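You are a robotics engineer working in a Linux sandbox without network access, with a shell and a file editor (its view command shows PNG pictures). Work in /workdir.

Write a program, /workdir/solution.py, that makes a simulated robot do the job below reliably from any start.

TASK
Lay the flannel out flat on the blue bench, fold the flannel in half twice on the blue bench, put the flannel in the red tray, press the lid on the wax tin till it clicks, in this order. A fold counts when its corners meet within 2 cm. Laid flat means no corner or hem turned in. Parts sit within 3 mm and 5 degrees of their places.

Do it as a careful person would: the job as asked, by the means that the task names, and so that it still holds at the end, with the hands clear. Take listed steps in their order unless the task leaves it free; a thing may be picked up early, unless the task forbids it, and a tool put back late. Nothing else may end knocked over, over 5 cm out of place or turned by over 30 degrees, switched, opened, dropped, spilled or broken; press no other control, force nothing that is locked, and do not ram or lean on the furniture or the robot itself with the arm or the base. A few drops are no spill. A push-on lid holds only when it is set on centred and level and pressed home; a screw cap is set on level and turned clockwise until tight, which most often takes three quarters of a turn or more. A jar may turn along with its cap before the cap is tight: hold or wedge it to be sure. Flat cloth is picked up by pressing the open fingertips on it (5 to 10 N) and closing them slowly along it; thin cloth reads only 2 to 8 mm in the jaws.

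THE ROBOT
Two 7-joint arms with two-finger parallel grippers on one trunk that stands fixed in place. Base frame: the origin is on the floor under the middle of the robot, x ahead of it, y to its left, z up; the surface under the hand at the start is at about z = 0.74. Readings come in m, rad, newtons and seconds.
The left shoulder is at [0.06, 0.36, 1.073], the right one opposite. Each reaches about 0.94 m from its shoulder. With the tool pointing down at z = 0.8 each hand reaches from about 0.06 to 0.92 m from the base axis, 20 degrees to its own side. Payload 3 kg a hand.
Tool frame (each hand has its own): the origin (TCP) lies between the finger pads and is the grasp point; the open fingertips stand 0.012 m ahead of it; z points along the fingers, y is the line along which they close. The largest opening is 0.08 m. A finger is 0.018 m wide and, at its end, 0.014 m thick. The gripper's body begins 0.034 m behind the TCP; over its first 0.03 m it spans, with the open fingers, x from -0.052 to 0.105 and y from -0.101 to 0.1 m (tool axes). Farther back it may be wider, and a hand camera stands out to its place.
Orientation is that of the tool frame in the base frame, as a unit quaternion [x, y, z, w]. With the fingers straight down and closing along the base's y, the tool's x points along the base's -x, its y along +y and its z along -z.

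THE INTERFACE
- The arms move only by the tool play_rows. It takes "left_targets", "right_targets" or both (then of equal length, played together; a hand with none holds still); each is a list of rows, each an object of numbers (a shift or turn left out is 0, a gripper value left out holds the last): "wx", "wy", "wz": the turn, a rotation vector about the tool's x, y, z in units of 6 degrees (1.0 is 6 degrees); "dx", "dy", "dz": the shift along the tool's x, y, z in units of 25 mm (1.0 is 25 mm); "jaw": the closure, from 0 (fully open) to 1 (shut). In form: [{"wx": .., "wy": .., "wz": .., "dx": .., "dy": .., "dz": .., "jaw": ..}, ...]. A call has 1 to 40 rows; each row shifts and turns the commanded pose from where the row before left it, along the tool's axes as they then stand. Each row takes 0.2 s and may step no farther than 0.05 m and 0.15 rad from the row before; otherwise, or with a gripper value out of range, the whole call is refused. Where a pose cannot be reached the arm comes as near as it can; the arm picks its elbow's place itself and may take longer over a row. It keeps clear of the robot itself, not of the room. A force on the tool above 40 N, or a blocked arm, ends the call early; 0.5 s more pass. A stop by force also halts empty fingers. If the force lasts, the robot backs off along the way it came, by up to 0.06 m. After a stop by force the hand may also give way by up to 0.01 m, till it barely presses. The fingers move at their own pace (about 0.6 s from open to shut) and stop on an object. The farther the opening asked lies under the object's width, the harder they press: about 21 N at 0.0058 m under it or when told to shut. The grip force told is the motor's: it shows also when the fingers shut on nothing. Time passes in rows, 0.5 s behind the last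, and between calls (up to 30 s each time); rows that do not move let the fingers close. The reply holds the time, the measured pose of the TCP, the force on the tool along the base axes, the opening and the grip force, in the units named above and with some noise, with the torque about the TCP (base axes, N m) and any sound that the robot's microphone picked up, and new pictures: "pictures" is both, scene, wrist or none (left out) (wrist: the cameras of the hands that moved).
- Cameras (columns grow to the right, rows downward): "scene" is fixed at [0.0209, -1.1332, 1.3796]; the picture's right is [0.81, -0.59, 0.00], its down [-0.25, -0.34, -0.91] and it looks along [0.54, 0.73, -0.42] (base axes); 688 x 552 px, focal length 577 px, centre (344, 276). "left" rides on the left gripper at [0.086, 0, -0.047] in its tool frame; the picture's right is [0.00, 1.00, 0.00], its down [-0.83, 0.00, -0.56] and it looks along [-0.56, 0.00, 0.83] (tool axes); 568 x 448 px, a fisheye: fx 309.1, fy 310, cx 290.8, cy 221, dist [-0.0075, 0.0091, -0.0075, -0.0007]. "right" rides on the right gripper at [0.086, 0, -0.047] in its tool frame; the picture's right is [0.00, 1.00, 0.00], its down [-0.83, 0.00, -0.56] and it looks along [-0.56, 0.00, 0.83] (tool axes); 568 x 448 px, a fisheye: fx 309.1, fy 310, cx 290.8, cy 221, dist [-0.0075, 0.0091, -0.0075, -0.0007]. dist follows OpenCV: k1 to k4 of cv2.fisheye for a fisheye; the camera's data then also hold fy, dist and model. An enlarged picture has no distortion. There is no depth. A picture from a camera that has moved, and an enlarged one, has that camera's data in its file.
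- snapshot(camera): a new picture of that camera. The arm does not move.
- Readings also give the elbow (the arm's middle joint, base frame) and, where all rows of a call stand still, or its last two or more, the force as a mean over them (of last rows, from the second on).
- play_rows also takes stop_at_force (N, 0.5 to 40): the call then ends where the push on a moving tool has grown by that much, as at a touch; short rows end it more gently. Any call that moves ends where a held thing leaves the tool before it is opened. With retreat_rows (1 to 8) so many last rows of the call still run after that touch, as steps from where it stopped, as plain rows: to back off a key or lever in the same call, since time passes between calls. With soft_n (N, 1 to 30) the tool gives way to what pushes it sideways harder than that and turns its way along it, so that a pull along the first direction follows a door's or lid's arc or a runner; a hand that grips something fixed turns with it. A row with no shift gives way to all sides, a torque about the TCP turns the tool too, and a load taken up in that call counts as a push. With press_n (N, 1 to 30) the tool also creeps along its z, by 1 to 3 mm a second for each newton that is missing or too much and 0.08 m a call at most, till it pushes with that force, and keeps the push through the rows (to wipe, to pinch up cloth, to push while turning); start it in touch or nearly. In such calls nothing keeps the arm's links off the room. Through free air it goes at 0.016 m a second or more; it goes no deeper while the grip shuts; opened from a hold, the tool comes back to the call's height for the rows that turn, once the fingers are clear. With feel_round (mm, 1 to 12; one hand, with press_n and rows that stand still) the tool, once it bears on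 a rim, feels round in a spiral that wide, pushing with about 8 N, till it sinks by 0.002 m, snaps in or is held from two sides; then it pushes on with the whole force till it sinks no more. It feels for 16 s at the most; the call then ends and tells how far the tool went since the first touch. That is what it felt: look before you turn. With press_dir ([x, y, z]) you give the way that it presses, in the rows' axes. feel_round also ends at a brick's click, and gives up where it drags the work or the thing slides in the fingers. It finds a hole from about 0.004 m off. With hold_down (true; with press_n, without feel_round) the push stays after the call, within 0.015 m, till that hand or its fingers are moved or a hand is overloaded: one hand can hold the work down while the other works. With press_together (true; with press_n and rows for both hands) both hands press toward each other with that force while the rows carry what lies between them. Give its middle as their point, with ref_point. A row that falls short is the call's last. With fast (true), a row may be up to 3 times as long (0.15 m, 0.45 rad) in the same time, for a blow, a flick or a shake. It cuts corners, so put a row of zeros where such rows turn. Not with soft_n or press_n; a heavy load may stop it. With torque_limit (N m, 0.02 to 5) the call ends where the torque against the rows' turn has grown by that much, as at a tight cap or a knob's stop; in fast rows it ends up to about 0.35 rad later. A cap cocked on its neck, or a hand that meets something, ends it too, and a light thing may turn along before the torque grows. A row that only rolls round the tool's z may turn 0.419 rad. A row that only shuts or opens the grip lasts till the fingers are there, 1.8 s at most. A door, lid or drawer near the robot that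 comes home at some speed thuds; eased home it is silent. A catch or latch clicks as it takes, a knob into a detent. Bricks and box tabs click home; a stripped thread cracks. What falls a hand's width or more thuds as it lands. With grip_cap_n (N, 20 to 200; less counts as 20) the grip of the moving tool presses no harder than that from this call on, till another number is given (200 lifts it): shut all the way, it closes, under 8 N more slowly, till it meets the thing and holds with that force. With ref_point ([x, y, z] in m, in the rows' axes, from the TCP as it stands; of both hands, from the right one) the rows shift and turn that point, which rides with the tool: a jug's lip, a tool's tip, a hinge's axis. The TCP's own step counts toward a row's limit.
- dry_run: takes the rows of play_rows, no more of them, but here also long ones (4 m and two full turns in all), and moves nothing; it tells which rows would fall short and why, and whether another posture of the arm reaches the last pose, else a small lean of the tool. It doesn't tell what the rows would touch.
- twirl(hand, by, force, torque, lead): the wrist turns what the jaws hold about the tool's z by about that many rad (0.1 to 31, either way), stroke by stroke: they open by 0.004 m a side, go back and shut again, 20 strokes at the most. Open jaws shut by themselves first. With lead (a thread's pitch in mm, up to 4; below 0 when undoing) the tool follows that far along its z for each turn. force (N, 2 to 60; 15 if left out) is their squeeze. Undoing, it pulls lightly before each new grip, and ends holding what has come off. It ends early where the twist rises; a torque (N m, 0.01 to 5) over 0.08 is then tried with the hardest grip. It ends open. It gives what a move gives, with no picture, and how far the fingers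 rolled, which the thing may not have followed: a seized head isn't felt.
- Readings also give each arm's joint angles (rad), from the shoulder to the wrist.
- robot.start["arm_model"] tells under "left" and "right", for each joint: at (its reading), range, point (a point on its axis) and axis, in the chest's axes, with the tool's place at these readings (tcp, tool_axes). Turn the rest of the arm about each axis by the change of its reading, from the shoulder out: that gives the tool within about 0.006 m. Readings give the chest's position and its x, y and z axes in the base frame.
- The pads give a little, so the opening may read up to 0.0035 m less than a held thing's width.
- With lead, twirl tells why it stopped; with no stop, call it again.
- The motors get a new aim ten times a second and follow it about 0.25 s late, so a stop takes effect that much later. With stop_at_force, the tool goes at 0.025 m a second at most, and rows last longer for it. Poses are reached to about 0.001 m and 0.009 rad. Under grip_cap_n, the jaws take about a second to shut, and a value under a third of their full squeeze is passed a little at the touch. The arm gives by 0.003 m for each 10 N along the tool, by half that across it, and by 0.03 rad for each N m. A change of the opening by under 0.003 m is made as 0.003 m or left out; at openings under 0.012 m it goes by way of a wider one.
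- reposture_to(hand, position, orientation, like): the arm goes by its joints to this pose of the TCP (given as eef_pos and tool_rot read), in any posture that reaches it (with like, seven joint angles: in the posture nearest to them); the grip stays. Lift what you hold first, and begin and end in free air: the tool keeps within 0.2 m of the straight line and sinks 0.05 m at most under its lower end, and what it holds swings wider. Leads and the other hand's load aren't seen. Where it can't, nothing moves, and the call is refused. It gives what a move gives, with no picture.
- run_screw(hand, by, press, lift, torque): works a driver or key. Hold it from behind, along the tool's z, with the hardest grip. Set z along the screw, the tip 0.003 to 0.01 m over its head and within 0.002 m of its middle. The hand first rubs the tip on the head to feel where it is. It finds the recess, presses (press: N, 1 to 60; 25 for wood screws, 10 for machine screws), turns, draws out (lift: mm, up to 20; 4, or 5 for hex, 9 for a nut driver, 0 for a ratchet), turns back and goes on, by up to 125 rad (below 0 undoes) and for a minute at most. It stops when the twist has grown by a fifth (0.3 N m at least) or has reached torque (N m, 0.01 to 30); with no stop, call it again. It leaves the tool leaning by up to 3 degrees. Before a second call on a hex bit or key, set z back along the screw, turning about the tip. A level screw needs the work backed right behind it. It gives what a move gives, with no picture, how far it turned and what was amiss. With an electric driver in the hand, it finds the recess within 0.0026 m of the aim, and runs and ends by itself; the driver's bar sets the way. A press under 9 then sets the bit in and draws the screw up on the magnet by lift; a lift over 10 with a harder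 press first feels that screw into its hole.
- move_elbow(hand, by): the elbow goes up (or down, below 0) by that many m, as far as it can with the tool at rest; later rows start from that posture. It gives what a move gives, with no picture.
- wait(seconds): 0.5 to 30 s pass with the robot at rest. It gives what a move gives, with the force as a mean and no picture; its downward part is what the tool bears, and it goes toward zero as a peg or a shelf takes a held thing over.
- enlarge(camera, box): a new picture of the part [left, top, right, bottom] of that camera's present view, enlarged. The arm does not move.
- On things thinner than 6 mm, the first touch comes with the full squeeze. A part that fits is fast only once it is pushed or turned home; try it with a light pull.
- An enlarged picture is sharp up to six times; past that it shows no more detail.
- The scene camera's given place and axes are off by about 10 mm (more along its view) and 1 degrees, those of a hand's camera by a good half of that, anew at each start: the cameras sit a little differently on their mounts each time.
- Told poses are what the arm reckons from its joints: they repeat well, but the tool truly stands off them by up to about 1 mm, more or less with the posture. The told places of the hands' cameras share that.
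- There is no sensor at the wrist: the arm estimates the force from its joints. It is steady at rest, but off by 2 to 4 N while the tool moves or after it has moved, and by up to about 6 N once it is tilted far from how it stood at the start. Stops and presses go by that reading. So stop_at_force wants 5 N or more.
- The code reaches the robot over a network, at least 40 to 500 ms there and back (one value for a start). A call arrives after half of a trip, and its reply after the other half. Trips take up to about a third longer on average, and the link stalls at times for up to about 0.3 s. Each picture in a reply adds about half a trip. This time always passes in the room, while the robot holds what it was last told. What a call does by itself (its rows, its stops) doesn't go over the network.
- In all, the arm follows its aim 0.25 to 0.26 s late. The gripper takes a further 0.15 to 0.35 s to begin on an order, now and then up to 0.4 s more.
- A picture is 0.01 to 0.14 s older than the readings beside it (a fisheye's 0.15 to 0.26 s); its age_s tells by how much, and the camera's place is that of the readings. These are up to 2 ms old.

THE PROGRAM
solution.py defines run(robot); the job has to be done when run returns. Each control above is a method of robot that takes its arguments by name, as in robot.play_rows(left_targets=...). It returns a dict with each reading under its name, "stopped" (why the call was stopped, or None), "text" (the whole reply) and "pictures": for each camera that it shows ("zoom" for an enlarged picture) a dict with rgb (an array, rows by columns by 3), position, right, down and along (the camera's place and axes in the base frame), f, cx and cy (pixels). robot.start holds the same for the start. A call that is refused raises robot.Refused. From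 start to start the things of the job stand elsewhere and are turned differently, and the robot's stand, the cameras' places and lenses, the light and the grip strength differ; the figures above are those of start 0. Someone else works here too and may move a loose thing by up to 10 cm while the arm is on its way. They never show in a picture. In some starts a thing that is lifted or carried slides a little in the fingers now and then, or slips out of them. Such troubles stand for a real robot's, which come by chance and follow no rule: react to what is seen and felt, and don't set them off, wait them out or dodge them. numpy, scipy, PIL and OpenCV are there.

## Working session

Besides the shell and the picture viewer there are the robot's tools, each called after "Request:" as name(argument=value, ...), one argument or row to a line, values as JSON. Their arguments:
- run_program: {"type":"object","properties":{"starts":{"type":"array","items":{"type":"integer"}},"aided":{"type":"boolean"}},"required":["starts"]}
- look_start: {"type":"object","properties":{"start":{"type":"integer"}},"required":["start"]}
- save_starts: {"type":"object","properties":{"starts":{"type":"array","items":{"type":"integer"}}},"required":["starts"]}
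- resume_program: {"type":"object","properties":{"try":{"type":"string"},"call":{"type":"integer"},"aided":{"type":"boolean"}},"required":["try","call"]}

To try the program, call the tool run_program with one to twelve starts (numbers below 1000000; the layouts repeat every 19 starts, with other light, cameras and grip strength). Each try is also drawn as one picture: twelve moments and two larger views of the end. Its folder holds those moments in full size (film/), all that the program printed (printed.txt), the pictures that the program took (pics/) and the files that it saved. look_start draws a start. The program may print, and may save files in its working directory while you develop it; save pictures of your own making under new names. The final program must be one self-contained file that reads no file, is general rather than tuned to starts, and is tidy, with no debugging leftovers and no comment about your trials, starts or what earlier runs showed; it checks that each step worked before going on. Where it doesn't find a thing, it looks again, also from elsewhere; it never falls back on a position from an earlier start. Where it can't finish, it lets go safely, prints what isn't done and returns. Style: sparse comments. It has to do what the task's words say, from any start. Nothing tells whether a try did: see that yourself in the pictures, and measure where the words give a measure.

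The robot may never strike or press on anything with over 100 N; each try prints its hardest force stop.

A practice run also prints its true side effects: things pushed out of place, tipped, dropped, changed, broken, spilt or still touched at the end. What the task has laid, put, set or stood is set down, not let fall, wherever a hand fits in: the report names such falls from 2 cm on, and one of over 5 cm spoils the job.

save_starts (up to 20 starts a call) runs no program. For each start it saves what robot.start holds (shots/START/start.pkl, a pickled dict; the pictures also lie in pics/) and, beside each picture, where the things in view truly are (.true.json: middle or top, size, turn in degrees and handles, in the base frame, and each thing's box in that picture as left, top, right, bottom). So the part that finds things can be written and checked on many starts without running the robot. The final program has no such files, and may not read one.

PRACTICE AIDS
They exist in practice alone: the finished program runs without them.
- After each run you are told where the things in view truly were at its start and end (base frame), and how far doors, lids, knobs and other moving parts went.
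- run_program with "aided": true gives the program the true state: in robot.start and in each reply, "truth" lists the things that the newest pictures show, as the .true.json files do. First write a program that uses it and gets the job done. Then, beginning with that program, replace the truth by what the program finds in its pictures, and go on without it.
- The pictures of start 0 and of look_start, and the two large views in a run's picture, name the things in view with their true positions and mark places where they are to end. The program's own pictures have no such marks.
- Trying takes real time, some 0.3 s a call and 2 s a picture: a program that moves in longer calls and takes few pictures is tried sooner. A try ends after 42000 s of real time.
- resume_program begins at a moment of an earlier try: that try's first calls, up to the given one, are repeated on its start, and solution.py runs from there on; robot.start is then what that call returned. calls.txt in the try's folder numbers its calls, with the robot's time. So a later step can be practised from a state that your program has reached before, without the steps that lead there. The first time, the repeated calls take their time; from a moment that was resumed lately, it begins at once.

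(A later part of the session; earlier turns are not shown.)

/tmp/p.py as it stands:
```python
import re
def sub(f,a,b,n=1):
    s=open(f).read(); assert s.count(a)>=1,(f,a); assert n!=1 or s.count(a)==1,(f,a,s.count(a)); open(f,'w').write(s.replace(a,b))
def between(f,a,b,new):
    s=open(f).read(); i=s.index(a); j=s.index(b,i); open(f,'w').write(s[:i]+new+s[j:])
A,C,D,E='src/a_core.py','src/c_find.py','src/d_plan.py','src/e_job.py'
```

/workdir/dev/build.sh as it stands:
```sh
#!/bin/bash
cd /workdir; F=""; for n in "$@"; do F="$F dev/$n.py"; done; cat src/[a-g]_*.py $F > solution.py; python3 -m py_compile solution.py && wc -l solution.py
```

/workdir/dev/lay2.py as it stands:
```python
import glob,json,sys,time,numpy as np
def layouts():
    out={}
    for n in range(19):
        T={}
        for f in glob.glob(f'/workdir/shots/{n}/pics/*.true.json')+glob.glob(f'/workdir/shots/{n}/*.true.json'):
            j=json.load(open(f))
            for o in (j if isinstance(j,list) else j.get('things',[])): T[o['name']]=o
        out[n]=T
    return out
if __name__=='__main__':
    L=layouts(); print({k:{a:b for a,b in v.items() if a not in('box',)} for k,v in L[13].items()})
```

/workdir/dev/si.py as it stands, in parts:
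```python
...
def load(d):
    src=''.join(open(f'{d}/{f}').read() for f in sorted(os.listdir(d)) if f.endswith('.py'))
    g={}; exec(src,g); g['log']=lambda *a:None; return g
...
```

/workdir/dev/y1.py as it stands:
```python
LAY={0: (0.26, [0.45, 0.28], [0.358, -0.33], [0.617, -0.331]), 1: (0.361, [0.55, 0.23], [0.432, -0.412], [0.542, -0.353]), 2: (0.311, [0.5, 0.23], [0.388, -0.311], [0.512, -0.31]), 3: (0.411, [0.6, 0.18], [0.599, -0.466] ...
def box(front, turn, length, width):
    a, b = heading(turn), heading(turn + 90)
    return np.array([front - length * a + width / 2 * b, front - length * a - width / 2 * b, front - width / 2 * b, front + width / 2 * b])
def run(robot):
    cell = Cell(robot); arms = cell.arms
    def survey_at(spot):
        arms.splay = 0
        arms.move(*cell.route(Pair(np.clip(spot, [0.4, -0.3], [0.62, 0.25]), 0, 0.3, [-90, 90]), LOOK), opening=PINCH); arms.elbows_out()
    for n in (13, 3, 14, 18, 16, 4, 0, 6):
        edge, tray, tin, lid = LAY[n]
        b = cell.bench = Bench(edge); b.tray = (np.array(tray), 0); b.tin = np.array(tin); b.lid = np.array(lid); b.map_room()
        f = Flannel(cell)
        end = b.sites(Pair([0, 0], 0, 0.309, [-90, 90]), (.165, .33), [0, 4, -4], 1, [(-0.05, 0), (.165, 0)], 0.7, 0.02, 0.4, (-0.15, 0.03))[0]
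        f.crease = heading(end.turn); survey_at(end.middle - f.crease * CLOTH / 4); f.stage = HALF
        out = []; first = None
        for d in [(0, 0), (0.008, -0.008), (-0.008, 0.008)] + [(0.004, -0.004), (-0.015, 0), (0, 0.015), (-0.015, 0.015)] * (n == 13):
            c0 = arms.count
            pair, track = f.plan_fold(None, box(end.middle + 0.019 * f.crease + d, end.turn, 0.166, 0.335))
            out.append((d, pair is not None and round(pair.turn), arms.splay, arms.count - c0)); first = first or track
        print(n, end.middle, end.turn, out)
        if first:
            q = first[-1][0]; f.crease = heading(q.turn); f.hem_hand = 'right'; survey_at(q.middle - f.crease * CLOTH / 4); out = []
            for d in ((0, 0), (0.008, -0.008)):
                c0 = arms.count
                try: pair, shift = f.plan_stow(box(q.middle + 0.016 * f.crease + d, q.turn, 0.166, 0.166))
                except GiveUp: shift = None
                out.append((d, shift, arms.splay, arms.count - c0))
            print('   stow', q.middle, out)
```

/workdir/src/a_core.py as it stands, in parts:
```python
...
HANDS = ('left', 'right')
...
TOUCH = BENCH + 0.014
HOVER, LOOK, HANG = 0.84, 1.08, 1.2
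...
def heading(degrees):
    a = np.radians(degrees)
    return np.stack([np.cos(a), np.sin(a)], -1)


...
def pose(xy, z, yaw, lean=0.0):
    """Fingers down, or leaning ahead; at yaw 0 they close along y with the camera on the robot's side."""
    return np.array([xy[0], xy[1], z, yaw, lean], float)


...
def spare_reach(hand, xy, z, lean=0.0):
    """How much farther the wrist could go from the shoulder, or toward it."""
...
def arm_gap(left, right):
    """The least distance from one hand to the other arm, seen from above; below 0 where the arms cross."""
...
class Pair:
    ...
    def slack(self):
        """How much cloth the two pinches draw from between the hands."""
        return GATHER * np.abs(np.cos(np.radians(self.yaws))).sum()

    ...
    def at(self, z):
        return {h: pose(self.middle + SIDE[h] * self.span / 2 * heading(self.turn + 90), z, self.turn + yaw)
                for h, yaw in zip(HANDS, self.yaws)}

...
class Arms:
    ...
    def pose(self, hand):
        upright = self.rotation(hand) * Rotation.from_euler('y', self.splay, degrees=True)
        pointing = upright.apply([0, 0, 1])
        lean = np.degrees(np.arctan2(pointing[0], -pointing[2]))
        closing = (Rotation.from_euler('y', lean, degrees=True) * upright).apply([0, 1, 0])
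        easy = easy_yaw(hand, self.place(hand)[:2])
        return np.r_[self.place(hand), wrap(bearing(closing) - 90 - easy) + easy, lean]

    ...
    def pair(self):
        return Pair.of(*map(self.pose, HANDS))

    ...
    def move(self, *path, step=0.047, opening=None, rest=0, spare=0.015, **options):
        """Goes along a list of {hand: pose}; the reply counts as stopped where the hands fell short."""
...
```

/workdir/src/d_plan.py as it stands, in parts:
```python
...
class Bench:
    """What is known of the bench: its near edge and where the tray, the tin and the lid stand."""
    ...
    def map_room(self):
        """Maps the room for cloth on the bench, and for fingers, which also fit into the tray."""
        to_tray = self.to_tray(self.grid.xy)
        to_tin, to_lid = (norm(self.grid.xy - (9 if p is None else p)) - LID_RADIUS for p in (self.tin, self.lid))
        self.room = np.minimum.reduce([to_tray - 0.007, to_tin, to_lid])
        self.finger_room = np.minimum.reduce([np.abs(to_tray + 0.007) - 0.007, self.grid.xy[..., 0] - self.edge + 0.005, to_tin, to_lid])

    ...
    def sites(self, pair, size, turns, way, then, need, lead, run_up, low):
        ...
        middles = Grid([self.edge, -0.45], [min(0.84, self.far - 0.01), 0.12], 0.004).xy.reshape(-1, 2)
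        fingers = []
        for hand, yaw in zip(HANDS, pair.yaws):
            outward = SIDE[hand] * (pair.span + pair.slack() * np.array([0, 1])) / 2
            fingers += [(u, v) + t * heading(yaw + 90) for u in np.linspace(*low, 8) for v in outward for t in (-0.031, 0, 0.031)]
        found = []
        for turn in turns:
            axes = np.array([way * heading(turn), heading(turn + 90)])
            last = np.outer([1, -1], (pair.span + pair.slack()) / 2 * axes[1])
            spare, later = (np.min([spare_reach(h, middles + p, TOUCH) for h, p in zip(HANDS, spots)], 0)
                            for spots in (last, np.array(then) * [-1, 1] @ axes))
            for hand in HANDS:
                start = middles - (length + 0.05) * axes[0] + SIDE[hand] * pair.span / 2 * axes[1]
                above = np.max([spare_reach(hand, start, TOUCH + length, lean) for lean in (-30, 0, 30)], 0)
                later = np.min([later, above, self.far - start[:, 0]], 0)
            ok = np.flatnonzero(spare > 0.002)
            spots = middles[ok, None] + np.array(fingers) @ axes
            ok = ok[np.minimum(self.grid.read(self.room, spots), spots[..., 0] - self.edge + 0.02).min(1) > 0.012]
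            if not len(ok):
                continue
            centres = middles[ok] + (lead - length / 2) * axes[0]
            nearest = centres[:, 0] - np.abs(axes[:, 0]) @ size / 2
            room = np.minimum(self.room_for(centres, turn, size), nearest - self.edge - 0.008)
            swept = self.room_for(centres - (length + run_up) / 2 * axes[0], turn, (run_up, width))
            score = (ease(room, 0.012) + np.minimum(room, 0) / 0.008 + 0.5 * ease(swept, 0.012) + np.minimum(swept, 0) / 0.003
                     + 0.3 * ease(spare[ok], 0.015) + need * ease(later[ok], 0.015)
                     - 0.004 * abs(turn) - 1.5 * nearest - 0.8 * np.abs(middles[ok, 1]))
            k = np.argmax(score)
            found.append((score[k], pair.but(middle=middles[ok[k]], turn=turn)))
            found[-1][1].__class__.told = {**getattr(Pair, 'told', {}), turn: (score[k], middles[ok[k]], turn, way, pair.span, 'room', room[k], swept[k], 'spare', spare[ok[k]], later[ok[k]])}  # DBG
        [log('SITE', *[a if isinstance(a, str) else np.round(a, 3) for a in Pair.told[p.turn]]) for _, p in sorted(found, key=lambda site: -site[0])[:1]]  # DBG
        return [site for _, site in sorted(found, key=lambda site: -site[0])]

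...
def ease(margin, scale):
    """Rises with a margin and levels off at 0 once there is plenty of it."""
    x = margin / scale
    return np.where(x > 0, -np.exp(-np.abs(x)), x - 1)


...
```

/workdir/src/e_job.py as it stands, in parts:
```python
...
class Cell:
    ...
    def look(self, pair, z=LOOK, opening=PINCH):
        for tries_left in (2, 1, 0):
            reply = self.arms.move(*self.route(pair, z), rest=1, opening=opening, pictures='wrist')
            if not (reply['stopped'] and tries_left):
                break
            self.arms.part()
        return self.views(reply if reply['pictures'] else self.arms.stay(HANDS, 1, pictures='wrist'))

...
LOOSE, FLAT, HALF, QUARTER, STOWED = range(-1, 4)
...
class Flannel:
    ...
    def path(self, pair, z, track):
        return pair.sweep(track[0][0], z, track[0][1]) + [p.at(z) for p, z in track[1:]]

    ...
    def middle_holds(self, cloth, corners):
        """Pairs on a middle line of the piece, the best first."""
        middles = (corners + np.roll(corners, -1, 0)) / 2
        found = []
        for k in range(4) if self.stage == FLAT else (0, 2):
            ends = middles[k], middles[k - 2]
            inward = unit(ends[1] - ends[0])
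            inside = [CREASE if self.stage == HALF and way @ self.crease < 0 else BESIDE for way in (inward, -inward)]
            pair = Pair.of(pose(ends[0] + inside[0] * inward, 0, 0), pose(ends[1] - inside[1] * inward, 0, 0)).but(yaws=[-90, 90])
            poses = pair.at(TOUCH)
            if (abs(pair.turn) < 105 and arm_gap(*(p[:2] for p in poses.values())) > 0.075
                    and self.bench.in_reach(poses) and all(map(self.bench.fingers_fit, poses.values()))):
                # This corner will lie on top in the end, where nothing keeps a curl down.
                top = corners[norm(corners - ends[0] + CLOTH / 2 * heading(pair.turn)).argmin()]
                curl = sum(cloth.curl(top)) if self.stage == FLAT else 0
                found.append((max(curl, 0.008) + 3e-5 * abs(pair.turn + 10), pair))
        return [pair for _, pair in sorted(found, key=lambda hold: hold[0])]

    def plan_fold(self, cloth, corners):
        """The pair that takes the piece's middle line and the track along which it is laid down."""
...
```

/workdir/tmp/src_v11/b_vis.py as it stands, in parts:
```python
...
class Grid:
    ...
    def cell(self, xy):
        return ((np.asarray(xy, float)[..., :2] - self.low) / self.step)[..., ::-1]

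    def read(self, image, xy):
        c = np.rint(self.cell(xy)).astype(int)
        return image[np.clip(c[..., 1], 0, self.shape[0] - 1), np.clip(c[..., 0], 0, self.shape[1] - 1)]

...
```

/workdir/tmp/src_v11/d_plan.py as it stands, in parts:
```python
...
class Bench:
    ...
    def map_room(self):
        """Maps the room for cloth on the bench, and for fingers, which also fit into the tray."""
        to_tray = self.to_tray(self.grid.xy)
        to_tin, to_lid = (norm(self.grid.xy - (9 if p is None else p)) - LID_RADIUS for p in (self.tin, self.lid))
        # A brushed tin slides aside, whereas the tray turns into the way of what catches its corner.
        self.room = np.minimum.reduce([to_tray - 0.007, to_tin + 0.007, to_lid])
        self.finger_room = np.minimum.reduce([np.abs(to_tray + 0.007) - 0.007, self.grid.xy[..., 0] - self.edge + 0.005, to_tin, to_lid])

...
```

```bash
cd /workdir; python3 - <<'E'
exec(open('/tmp/p.py').read())
sub(D,"""            last = np.outer([1, -1], (pair.span + pair.slack()) / 2 * axes[1])
            spare, later = (np.min([spare_reach(h, middles + p, TOUCH) for h, p in zip(HANDS, spots)], 0)
                            for spots in (last, np.array(then) * [-1, 1] @ axes))
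""","""            last = middles + np.outer([1, -1], (pair.span + pair.slack()) / 2 * axes[1])[:, None]
            coming = middles + (np.array(then) * [-1, 1] @ axes)[:, None]
            spare, later = (np.min([spare_reach(h, p, TOUCH) for h, p in zip(HANDS, spots)], 0) for spots in (last, coming))
""")
sub(D,"need * ease(later[ok], 0.015)","need * (ease(later[ok], 0.015) + ease(arm_gap(*coming[:, ok]) - 0.115, 0.005))")
E
python3 dev/si.py | grep new; python3 - <<'E'
import sys; sys.path.insert(0,'/workdir/dev')
from si import *
g=load('/workdir/src')
for m,t in (((0.4708,-0.0717),-89.5),((0.4931,-0.114),-94.2),((0.4054,-0.0645),-86.4),((0.575,-0.03),-94),((0.375,-0.018),-90),((0.42,-0.018),-90),((0.535,-0.192),90)):
    print(m,[round(float(g['arm_gap'](*(p[:2] for p in g['Pair'](m,t,s,[-90,90]).at(0).values()))),3) for s in (0.148,0.215)])
E
```

```text
 0 new (0.624 -0.058   4) r 47 s 65 l 23 | (0.344 -0.058   0) r 43 s 79 l 81 | (0.500 -0.066   4) r 51 s 62 l 32 | (0.468 -0.002   0) r 55 s 70 l 46 2.2s
 1 new (0.717 -0.102   4) r 40 s 61 l 45 | (0.441 -0.102   0) r 37 s 73 l 36 | (0.569 -0.110   4) r 44 s 58 l 51 | (0.561 -0.030   0) r 47 s 49 l 65 1.8s
 2 new (0.643 -0.090   0) r 26 s 38 l 24 | (0.380 -0.090   0) r 26 s 56 l 95 | (0.504 -0.090   4) r 25 s 29 l 31 | (0.512 -0.030   0) r 47 s 49 l 52 2.1s
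 3 new (0.740 -0.138   0) r 23 s 39 l 47 | (0.511 -0.190  13) r 22 s 39 l  5 | (0.587 -0.138   0) r 23 s 39 l 31 | (0.611 -0.082   0) r 47 s 51 l 72 1.7s
 4 new (0.589 -0.086   0) r 22 s 38 l 10 | (0.341 -0.086   0) r 22 s 65 l 85 | (0.485 -0.086   4) r 20 s 32 l 26 | (0.461 -0.030   0) r 47 s 49 l 39 2.2s
 5 new (0.659 -0.110   0) r 43 s 48 l 26 | (0.396 -0.106   0) r 41 s 78 l 74 | (0.516 -0.102   4) r 37 s 42 l 34 | (0.512 -0.030   0) r 47 s 49 l 52 2.0s
 6 new (0.677 -0.074   0) r 10 s 43 l 35 | (0.421 -0.074   0) r 10 s 42 l 66 | (0.537 -0.074   0) r 10 s 32 l 41 | (0.561 -0.030   0) r 47 s 49 l 65 1.8s
 7 new (0.675 -0.110   4) r 48 s 67 l 31 | (0.399 -0.110   0) r 45 s 84 l 69 | (0.527 -0.118   4) r 52 s 64 l 37 | (0.512 -0.030   0) r 47 s 49 l 52 2.1s
 8 new (0.717 -0.102   4) r 40 s 61 l 45 | (0.441 -0.102   0) r 37 s 73 l 36 | (0.573 -0.114   4) r 48 s 61 l 52 | (0.561 -0.030   0) r 47 s 49 l 65 1.6s
 9 new (0.706 -0.106   0) r 39 s 45 l 40 | (0.441 -0.102   0) r 37 s 73 l 36 | (0.561 -0.102   4) r 36 s 52 l 49 | (0.561 -0.030   0) r 47 s 49 l 65 1.7s
10 new (0.721 -0.106   4) r 44 s 64 l 46 | (0.441 -0.102   0) r 37 s 73 l 36 | (0.573 -0.114   4) r 48 s 61 l 52 | (0.561 -0.030   0) r 47 s 49 l 65 1.7s
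11 new (0.721 -0.094   8) r 34 s 76 l 48 | (0.437 -0.098   0) r 34 s 39 l 41 | (0.573 -0.114   4) r 48 s 61 l 52 | (0.561 -0.030   0) r 47 s 49 l 65 1.7s
12 new (0.698 -0.074   8) r 11 s 69 l 43 | (0.441 -0.110   8) r 11 s 35 l 72 | (0.573 -0.114   4) r 48 s 61 l 52 | (0.561 -0.030   0) r 47 s 49 l 65 1.5s
13 new (0.732 -0.182   0) r 15 s 42 l 42 | (0.519 -0.262  19) r 14 s 22 l -4 | (0.587 -0.178   0) r 13 s 34 l  5 | (0.611 -0.130   0) r 47 s 49 l 67 1.3s
14 new (0.728 -0.126   0) r 11 s 44 l 44 | (0.463 -0.126   0) r 11 s 35 l  6 | (0.595 -0.130   4) r 12 s 43 l 33 | (0.611 -0.082   0) r 47 s 51 l 72 1.4s
15 new (0.675 -0.110   4) r 48 s 67 l 31 | (0.399 -0.110   0) r 45 s 84 l 69 | (0.527 -0.118   4) r 52 s 64 l 37 | (0.512 -0.030   0) r 47 s 49 l 52 1.8s
16 new (0.659 -0.146   4) r 32 s 58 l 24 | (0.388 -0.150   0) r 35 s 68 l 59 | (0.512 -0.150   4) r 35 s 50 l 30 | (0.516 -0.082   0) r 50 s 50 l 44 1.9s
17 new (0.617 -0.054   4) r 40 s 63 l 22 | (0.345 -0.058   0) r 43 s 79 l 81 | (0.497 -0.058   4) r 43 s 54 l 32 | (0.469 -0.002   0) r 55 s 70 l 46 2.1s
18 new (0.569 -0.018   0) r  2 s 49 l 18 | (0.409 -0.098  19) r 15 s 57 l -2 | (0.577 -0.018   0) r  4 s  2 l 60 | (0.469 -0.002   0) r 55 s 70 l 46 2.2s
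(0.4708, -0.0717) [0.087, 0.127]
(0.4931, -0.114) [0.082, 0.119]
(0.4054, -0.0645) [0.099, 0.143]
(0.575, -0.03) [0.062, 0.091]
(0.375, -0.018) [0.091, 0.131]
(0.42, -0.018) [0.085, 0.123]
(0.535, -0.192) [0.031, 0.048]
```

```bash
cd /workdir; cat src/c_find.py | sed -n 85,270p
```

```text
    n, labels = cv2.connectedComponents(shrink((yellow > 0.14) & (red < 0.2), 1).astype(np.uint8), connectivity=4)
    core = (np.bincount(labels[sure], minlength=n) > 30)[labels] & (labels > 0)
    if core.sum() < 50:
        return np.zeros(yellow.shape, np.float32)
    _, g, b = cv2.split(blur(view.rgb, 0.6))
    inner, near = shrink(core, 1), grow(core, 4)
    high, low = (local_mean(g - b, mask, 4) for mask in (inner, ~near))
    return np.maximum(np.clip((g - b - low) / np.maximum(high - low, 15), 0, 1) * near, inner).astype(np.float32)


def outline(mask, grid):
    """The mask's outer border as points 1 mm apart, anticlockwise seen from above."""
    found = cv2.findContours(mask.astype(np.uint8), cv2.RETR_EXTERNAL, cv2.CHAIN_APPROX_NONE)[0]
    p = gaussian_filter1d(grid.at(max(found, key=len)[:, 0]), 1.0, axis=0, mode='wrap')
    if cross(p, np.roll(p, -1, 0)).sum() < 0:
        p = p[::-1]
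    p = np.vstack([p, p[:1]])
    s = np.r_[0, np.cumsum(norm(np.diff(p, axis=0)))]
    t = np.arange(0, s[-1], 0.001)
    return np.c_[np.interp(t, s, p[:, 0]), np.interp(t, s, p[:, 1])]


class Tip:
    """A convex point of an outline; arms run back and ahead from it."""

    def __init__(self, line, index):
        n = len(line)
        back, ahead = (fit_line(line[(index + way * np.arange(3, 20)) % n]) for way in (-1, 1))
        self.index = index
        self.arms = {-1: back[1], 1: ahead[1]}
        self.angle = np.degrees(np.arccos(np.clip(back[1] @ ahead[1], -1, 1)))
        self.point = meet(back, ahead) if 40 < self.angle < 140 else line[index]
        self.blunt = norm(line[(index + np.arange(-4, 5)) % n] - self.point).min()
        self.wavy = max(back[2], ahead[2])
        self.square = 78 < self.angle < 106 and self.blunt < 0.003 and self.wavy < 0.00045


class Cloth:
    """The flannel's footprint: what all the views that cover a spot show as flannel."""

    def __init__(self, views, z, tin=None):
        self.z, self.views = z, views
        self.shares = shares = [cloth_share(v) for v in views]
        spots = np.vstack([v.hit(np.argwhere(s > 0.5)[::23, ::-1], z)[:, :2] for v, s in zip(views, shares)])
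        spots = spots[norm(spots - [0.6, -0.1]) < 0.8]
        self.area, self.whole = 0.0, False
        if len(spots) < 20:
            return
        self.grid = Grid(spots.min(0) - 0.03, spots.max(0) + 0.03, 0.001)
        share, covered = np.ones(self.grid.shape, np.float32), np.zeros(self.grid.shape, bool)
        for view, s in zip(views, shares):
            s, seen = self.grid.warp(view, z, s, lowest=view.above_fingers)
            share = np.where(seen, np.minimum(share, s), share)
            covered |= seen
        if tin is not None:
            # The wax has the flannel's colour.
            tops = [tin + (tin - v.place[:2]) * (BENCH + TIN_HEIGHT - z) / (v.place[2] - BENCH - TIN_HEIGHT) for v in views]
            share[np.max([to_segment(self.grid.xy, tin, top) for top in tops], 0) < TIN_RADIUS + 0.002] = 0
        self.mask = largest((share > 0.5) & covered)
        self.area = self.mask.sum() * 1e-6
        if self.area < 0.003:
            return
        self.whole = not (grow(self.mask, 2) & ~covered).any()
        self.middle = self.grid.xy[self.mask].mean(0)
        self.depth = cv2.distanceTransform(self.mask.astype(np.uint8), cv2.DIST_L2, 3) * 0.001
        self.line = line = outline(self.mask, self.grid)
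        a, b = line - np.roll(line, 9, 0), np.roll(line, -9, 0) - line
        self.along = unit(a + b)
        self.bend = gaussian_filter1d(np.arctan2(cross(a, b), (a * b).sum(1)), 1.0, mode='wrap')
        peaks = (self.bend > 0.6) & (self.bend == maximum_filter1d(self.bend, 13, mode='wrap'))
        self.tips = [Tip(line, i) for i in np.flatnonzero(peaks)]

    @cached_property
    def heights(self):
        """For each point of the outline, the height at which the textures of two views agree best."""
        grid = Grid(self.grid.low, self.grid.xy[-1, -1], 0.0015)
        lights = [np.log(v.rgb[..., :2].sum(2, dtype=np.float32) + 20) for v in self.views]
        levels, likeness = np.arange(0, 0.05, 0.00125), []
        for z in levels:
            maps = [v.sample(light, grid.xy, BENCH + z) for v, light in zip(self.views, lights)]
            a, b = (np.clip(blur(m, 0.6) - blur(m, 3), -0.02, 0.02) for m in maps)
            likeness.append(blur(a * b, 4) / np.sqrt(blur(a * a, 4) * blur(b * b, 4) + 1e-12))
        return np.minimum(grid.read(levels[np.argmax(likeness, 0)], self.line), 0.03)

    def height_near(self, spot):
        away = norm(self.line - spot)
        return self.heights[away < away.min() + 0.025].mean()

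    def ridge(self):
        """How many times stronger than the weave a hem or a pleat shows well inside the outline."""
        strengths = []
        for view in self.views:
            light, _ = self.grid.warp(view, self.z, np.log(view.rgb[..., :2].sum(2, dtype=np.float32) + 20))
            fine, coarse = (local_mean(light, self.depth > 0.006, sigma) for sigma in (1.5, 5))
            detail = np.sort(abs(fine - coarse)[self.depth > 0.01])
            strengths.append(detail[-100] / max(np.median(detail), 0.0053))
        return max(strengths)

    def still_there(self, views, margin):
        """Whether newer views still show flannel all over the footprint."""
        for view in views:
            yellow, seen = self.grid.warp(view, self.z, tones(view, 1.0)[0], lowest=view.above_fingers)
            bare = (self.depth > margin) & seen & (yellow < 0)
            bare.sum() > 50 and log('BARE', bare.sum())  # DBG
            if bare.sum() > 800:
                return False
        return True

    def hem(self, tip, way):
        """How many mm the outline runs on from a tip without a sharp turn."""
        ahead = (tip.index + way * np.arange(14, 380)) % len(self.line)
        heads = self.along[ahead] * way
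        so_far = unit(self.line[ahead] - tip.point)
        off = (heads * so_far).sum(1) < np.cos(np.radians(32))
        off[:-8] &= off[8:]
        return 14 + (int(np.argmax(off)) if off.any() else len(off))

    def under(self, p):
        """How far inside the outline both open fingertips come down."""
        return self.grid.read(self.depth, fingertips(p)).min()

    def quad(self):
        """The corners of the four straight sides that fit the outline best, and how far it strays from them."""
        box = cv2.boxPoints(cv2.minAreaRect((self.line * 1000).astype(np.float32))).astype(float) / 1000
        corners = box if cross(box[1] - box[0], box[2] - box[1]) > 0 else box[::-1]
        for _ in range(2):
            away = np.array([to_segment(self.line, a, b) for a, b in zip(corners, np.roll(corners, -1, 0))])
            plain = norm(self.line[:, None] - corners).min(1) > 0.012
            sides = [self.line[plain & (away.argmin(0) == k)] for k in range(4)]
            if min(map(len, sides)) < 20:
                return corners, 1.0
            lines = [fit_line(side) for side in sides]
            corners = np.array([meet(lines[k - 1], lines[k]) for k in range(4)])
        away = np.array([to_segment(self.line, a, b) for a, b in zip(corners, np.roll(corners, -1, 0))])
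        return corners, away.min(0).max()

    def curl(self, corner):
        """How far the cloth's corner falls short of where its hems point, and how high it stands."""
        k = norm(self.line - corner).argmin()
        hems = [fit_line(self.line[(k + way * np.arange(24, 65)) % len(self.line)]) for way in (-1, 1)]
        point, out = meet(*hems), -unit(hems[0][1] + hems[1][1])
        grid = Grid(corner - 0.03, corner + 0.03, 0.0005)
        slants, reaches = [], []
        for view, share in zip(self.views, self.shares):
            share, seen = grid.warp(view, self.z, share, lowest=view.above_fingers)
            if seen.all() and share.max() > 0.5:
                slants.append((point - view.place[:2]) @ out / (view.place[2] - self.z))
                reaches.append(((grid.xy - point) @ out)[largest(share > 0.5)].max())
        if len(slants) < 2 or np.ptp(slants) < 0.3:
            return norm(self.line - point).min(), 0.0
        height, reach = np.polyfit(slants, reaches, 1)
        return -reach, height


def fingertips(p):
    return p[:2] + np.outer([-1, 1], (PINCH / 2 + 0.003) * heading(p[3] + 90))


def fit_ring(view, image, rough, z, radius, edge):
    """The circle (x, y, radius) of a bright ring, or of a bright disc's edge, on the level z, or None."""
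    rays = heading(np.arange(0, 360, 5.0))
    radii = radius + np.arange(-0.005, 0.005, 0.0001)
    circle = np.r_[rough, radius]
    for _ in range(2):
        spots = circle[:2] + radii[:, None] * rays[:, None]
        profile = view.sample(image, spots, z)
        strength = gaussian_filter1d(-profile if edge else profile, 5, axis=1, order=int(edge), mode='nearest')
        rim = spots[np.arange(len(rays)), strength.argmax(1)]
        circle = least_squares(lambda c: (norm(rim - c[:2]) - c[2]) / 0.0002, circle, loss='cauchy', x_scale=0.001).x
    scatter = np.median(abs(norm(rim - circle[:2]) - circle[2]))
    log('RING', circle, scatter.round(5))  # DBG
    return circle if scatter < 0.0005 and abs(circle[2] - radius) < 0.003 else None


def fit_lid(view, rough, z):
    return fit_ring(view, view.rgb[..., 0].astype(np.float32), rough, z, LID_RING, False)


def find_lid(view, near, z, within=0.11):
    rough, score = spot_lid(view, Grid(near - within, near + within, 0.001), z)
    return fit_lid(view, rough, z) if score > 0.06 else None


def find_tin(view, near, z, within=0.11):
    rough, score = spot_tin(view, Grid(near - within, near + within, 0.001), z)
    return fit_ring(view, tones(view, 0.6)[0], rough, z, TIN_RADIUS - 0.001, True) if score > 0.15 else None
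```

```bash
cd /workdir; python3 - <<'E'
exec(open('/tmp/p.py').read())
sub(D,"        self.room = np.minimum.reduce([to_tray - 0.007, to_tin, to_lid])","        self.room = np.minimum.reduce([to_tray - 0.007, to_tin + 0.007, to_lid])")
sub(E,"poses.values())) > 0.075","poses.values())) > 0.055")
s=open('dev/y1.py').read()
s=s[:s.index('    for n in (13, 3')]+'''    edge, tray, tin, lid = LAY[18]
    b = cell.bench = Bench(edge); b.tray = (np.array(tray), 0); b.tin = np.array(tin); b.lid = np.array(lid); b.map_room()
    f = Flannel(cell); f.crease = heading(0); f.stage = HALF
    for x in (0.64, 0.6, 0.577, 0.54, 0.5, 0.45):
        survey_at(np.array([x - 0.083, -0.018])); out = []
        for d, turn in (((0, 0), 0), ((0.008, 0.008), -2), ((0.008, 0.025), -4)):
            c0 = arms.count
            pair, track = f.plan_fold(None, box(np.array([x + 0.019, -0.018]) + d, turn, 0.166, 0.335))
            out.append((d, pair is not None and round(pair.turn), arms.splay, arms.count - c0, pair is not None and round(float(arm_gap(*(p[:2] for p in pair.at(0).values()))), 3)))
        print(x, out)
    survey_at(np.array([0.5, -0.018]))
    pair, track = f.plan_fold(None, box(np.array([0.596, -0.018]), 0, 0.166, 0.335))
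    if pair:
        print(cell.look(pair, HOVER) and [arms.pose(h) for h in HANDS])
        for hs in ({'left': 0.03}, {'left': 0.07, 'right': 0.03}, {'left': 0.085}, {'left': 0.03, 'right': 0.03}):
            print(hs, arms.move({h: pair.at(TOUCH + z + 0.04)[h] for h, z in hs.items()})['stopped'])
'''
open('dev/y2.py','w').write(s)
E
dev/build.sh y2; python3 dev/si.py 18
```

```text
1863 solution.py
18 old (0.700 -0.018  13) r 28 s  1 l 52 | (0.315 -0.024   0) r  4 s 61 l103 | (0.621 -0.078   4) r 67 s  1 l 70 | (0.465 0.000   0) r 51 s 75 l 46 1.3s
18 new (0.569 -0.018   0) r  2 s 49 l 18 | (0.409 -0.098  19) r 15 s 57 l -2 | (0.437 -0.018   0) r  2 s 30 l 19 | (0.469 -0.002   0) r 55 s 70 l 46 2.6s
```

Request:
run_program(
  starts=[18],
  aided=true,
)

```text
start 18: the program ran to its end; ended at 33 s after 50 calls; force stops 0; side effects: none; picture: runs/062_start18/film.png
truly, at the start (base frame, m): flannel middle [0.443, -0.053, 0.758], its own corners [[0.453, -0.06, 0.741], [0.526, -0.131, 0.741], [0.448, -0.165, 0.741], [0.34, 0.054, 0.741]], 33% lying open; blue bench top [0.598, -0.15, 0.74], turned -90.0 degrees; red tray top [0.45, 0.28, 0.744], turned -90.0 degrees; wax tin middle [0.374, -0.206, 0.753], turned 161.0 degrees; wax tin lid middle [0.389, -0.34, 0.746], turned 64.0 degrees; red tray middle [0.45, 0.28, 0.755], turned -90.0 degrees
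truly, at the end (base frame, m): flannel middle [0.443, -0.053, 0.758], its own corners [[0.453, -0.06, 0.741], [0.526, -0.131, 0.741], [0.448, -0.165, 0.741], [0.34, 0.054, 0.741]], 33% lying open; blue bench top [0.598, -0.15, 0.74], turned -90.0 degrees; red tray top [0.45, 0.28, 0.744], turned -90.0 degrees; wax tin middle [0.374, -0.206, 0.753], turned 161.0 degrees; wax tin lid middle [0.389, -0.34, 0.746], turned 64.0 degrees; red tray middle [0.45, 0.28, 0.755], turned -90.0 degrees
0.64 [((0, 0), -90, 9, 1, 0.068), ((0.008, 0.008), -92, 9, 1, 0.061), ((0.008, 0.025), 86, 12, 5, 0.074)]
0.6 [((0, 0), -90, 9, 1, 0.072), ((0.008, 0.008), -92, 9, 1, 0.065), ((0.008, 0.025), -94, 9, 1, 0.058)]
0.577 [((0, 0), -90, 9, 3, 0.074), ((0.008, 0.008), -92, 9, 3, 0.068), ((0.008, 0.025), -94, 9, 1, 0.06)]
0.54 [((0, 0), -90, 9, 3, 0.078), ((0.008, 0.008), -92, 9, 3, 0.072), ((0.008, 0.025), -94, 9, 1, 0.065)]
0.5 [((0, 0), -90, 9, 3, 0.083), ((0.008, 0.008), -92, 9, 1, 0.077), ((0.008, 0.025), -94, 9, 1, 0.07)]
0.45 [((0, 0), -90, 9, 1, 0.09), ((0.008, 0.008), -92, 9, 3, 0.083), ((0.008, 0.025), -94, 9, 1, 0.077)]
[array([   0.5898,   -0.0188,    0.8399, -179.8858,   -0.0611]), array([ 0.4433, -0.0182,  0.8404,  0.0179,  0.061 ])]
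{'left': 0.03} None
{'left': 0.07, 'right': 0.03} None
{'left': 0.085} None
{'left': 0.03, 'right': 0.03} None
```

```bash
cd /workdir; ls; ls src dev | head -150; wc -l src/*; cat dev/build.sh; ls /tmp/p.py; ls runs | tail -20
```

```text
__pycache__
dev
mont.py
pics
runs
shots
solution.py
src
start0
tmp
dev:
ag.py
ar.py
ar2.py
at.py
build.sh
cal.py
cal.sh
cc.py
cl.py
co.py
col.py
cor.py
cu.py
dm.py
ds.py
e1.py
e2.py
e3.py
e4.py
e5.py
ed.py
ex.py
f0.py
f1.py
f2.py
f3.py
fa.py
fake.py
fakebot.py
fb.py
fk.sh
fk2.py
fl.py
fp.py
fs.py
hold.py
hq.py
hs.py
k1.py
k2.py
l1.py
lay.py
lay2.py
ld.py
lg.sh
li.py
lib0.py
log.txt
lt.py
lv.py
m1.py
m2.py
me.py
mk.py
mk2.py
ms.py
p1.py
p2.py
pm.py
pp.py
pq.py
pv.py
q1.py
qa.py
qb.py
qr.py
qs.py
qv.py
r1.py
r2.py
r3.py
rm.py
rs.py
s1.py
sh.py
show.py
si.py
sp.py
st.py
st2.py
st3.py
states.pkl
t1.py
t2.py
t3.py
t4.py
t5.py
t6.py
t7.py
t8.py
t9.py
tl.py
tr.py
tv.py
u0.py
u1.py
ue.py
v1.py
v2.py
v3.py
vis.py
vw.py
w1.py
which.py
x1.py
x2.py
x3.py
x4.py
x5.py
x6.py
x7.py
xl.py
y1.py
y2.py
zc.py

src:
a_core.py
b_vis.py
c_find.py
d_plan.py
e_job.py
f_lid.py
g_run.py
  339 src/a_core.py
  171 src/b_vis.py
  270 src/c_find.py
  251 src/d_plan.py
  637 src/e_job.py
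  151 src/f_lid.py
   18 src/g_run.py
 1837 total
#!/bin/bash
cd /workdir; F=""; for n in "$@"; do F="$F dev/$n.py"; done; cat src/[a-g]_*.py $F > solution.py; python3 -m py_compile solution.py && wc -l solution.py
/tmp/p.py
055_start98
055_start99
056_start107
057_start107
058_start107
059_start107
060_start114
060_start115
060_start118
060_start119
060_start121
060_start124
060_start125
060_start127
060_start128
060_start129
060_start131
060_start132
061_start13
062_start18
```

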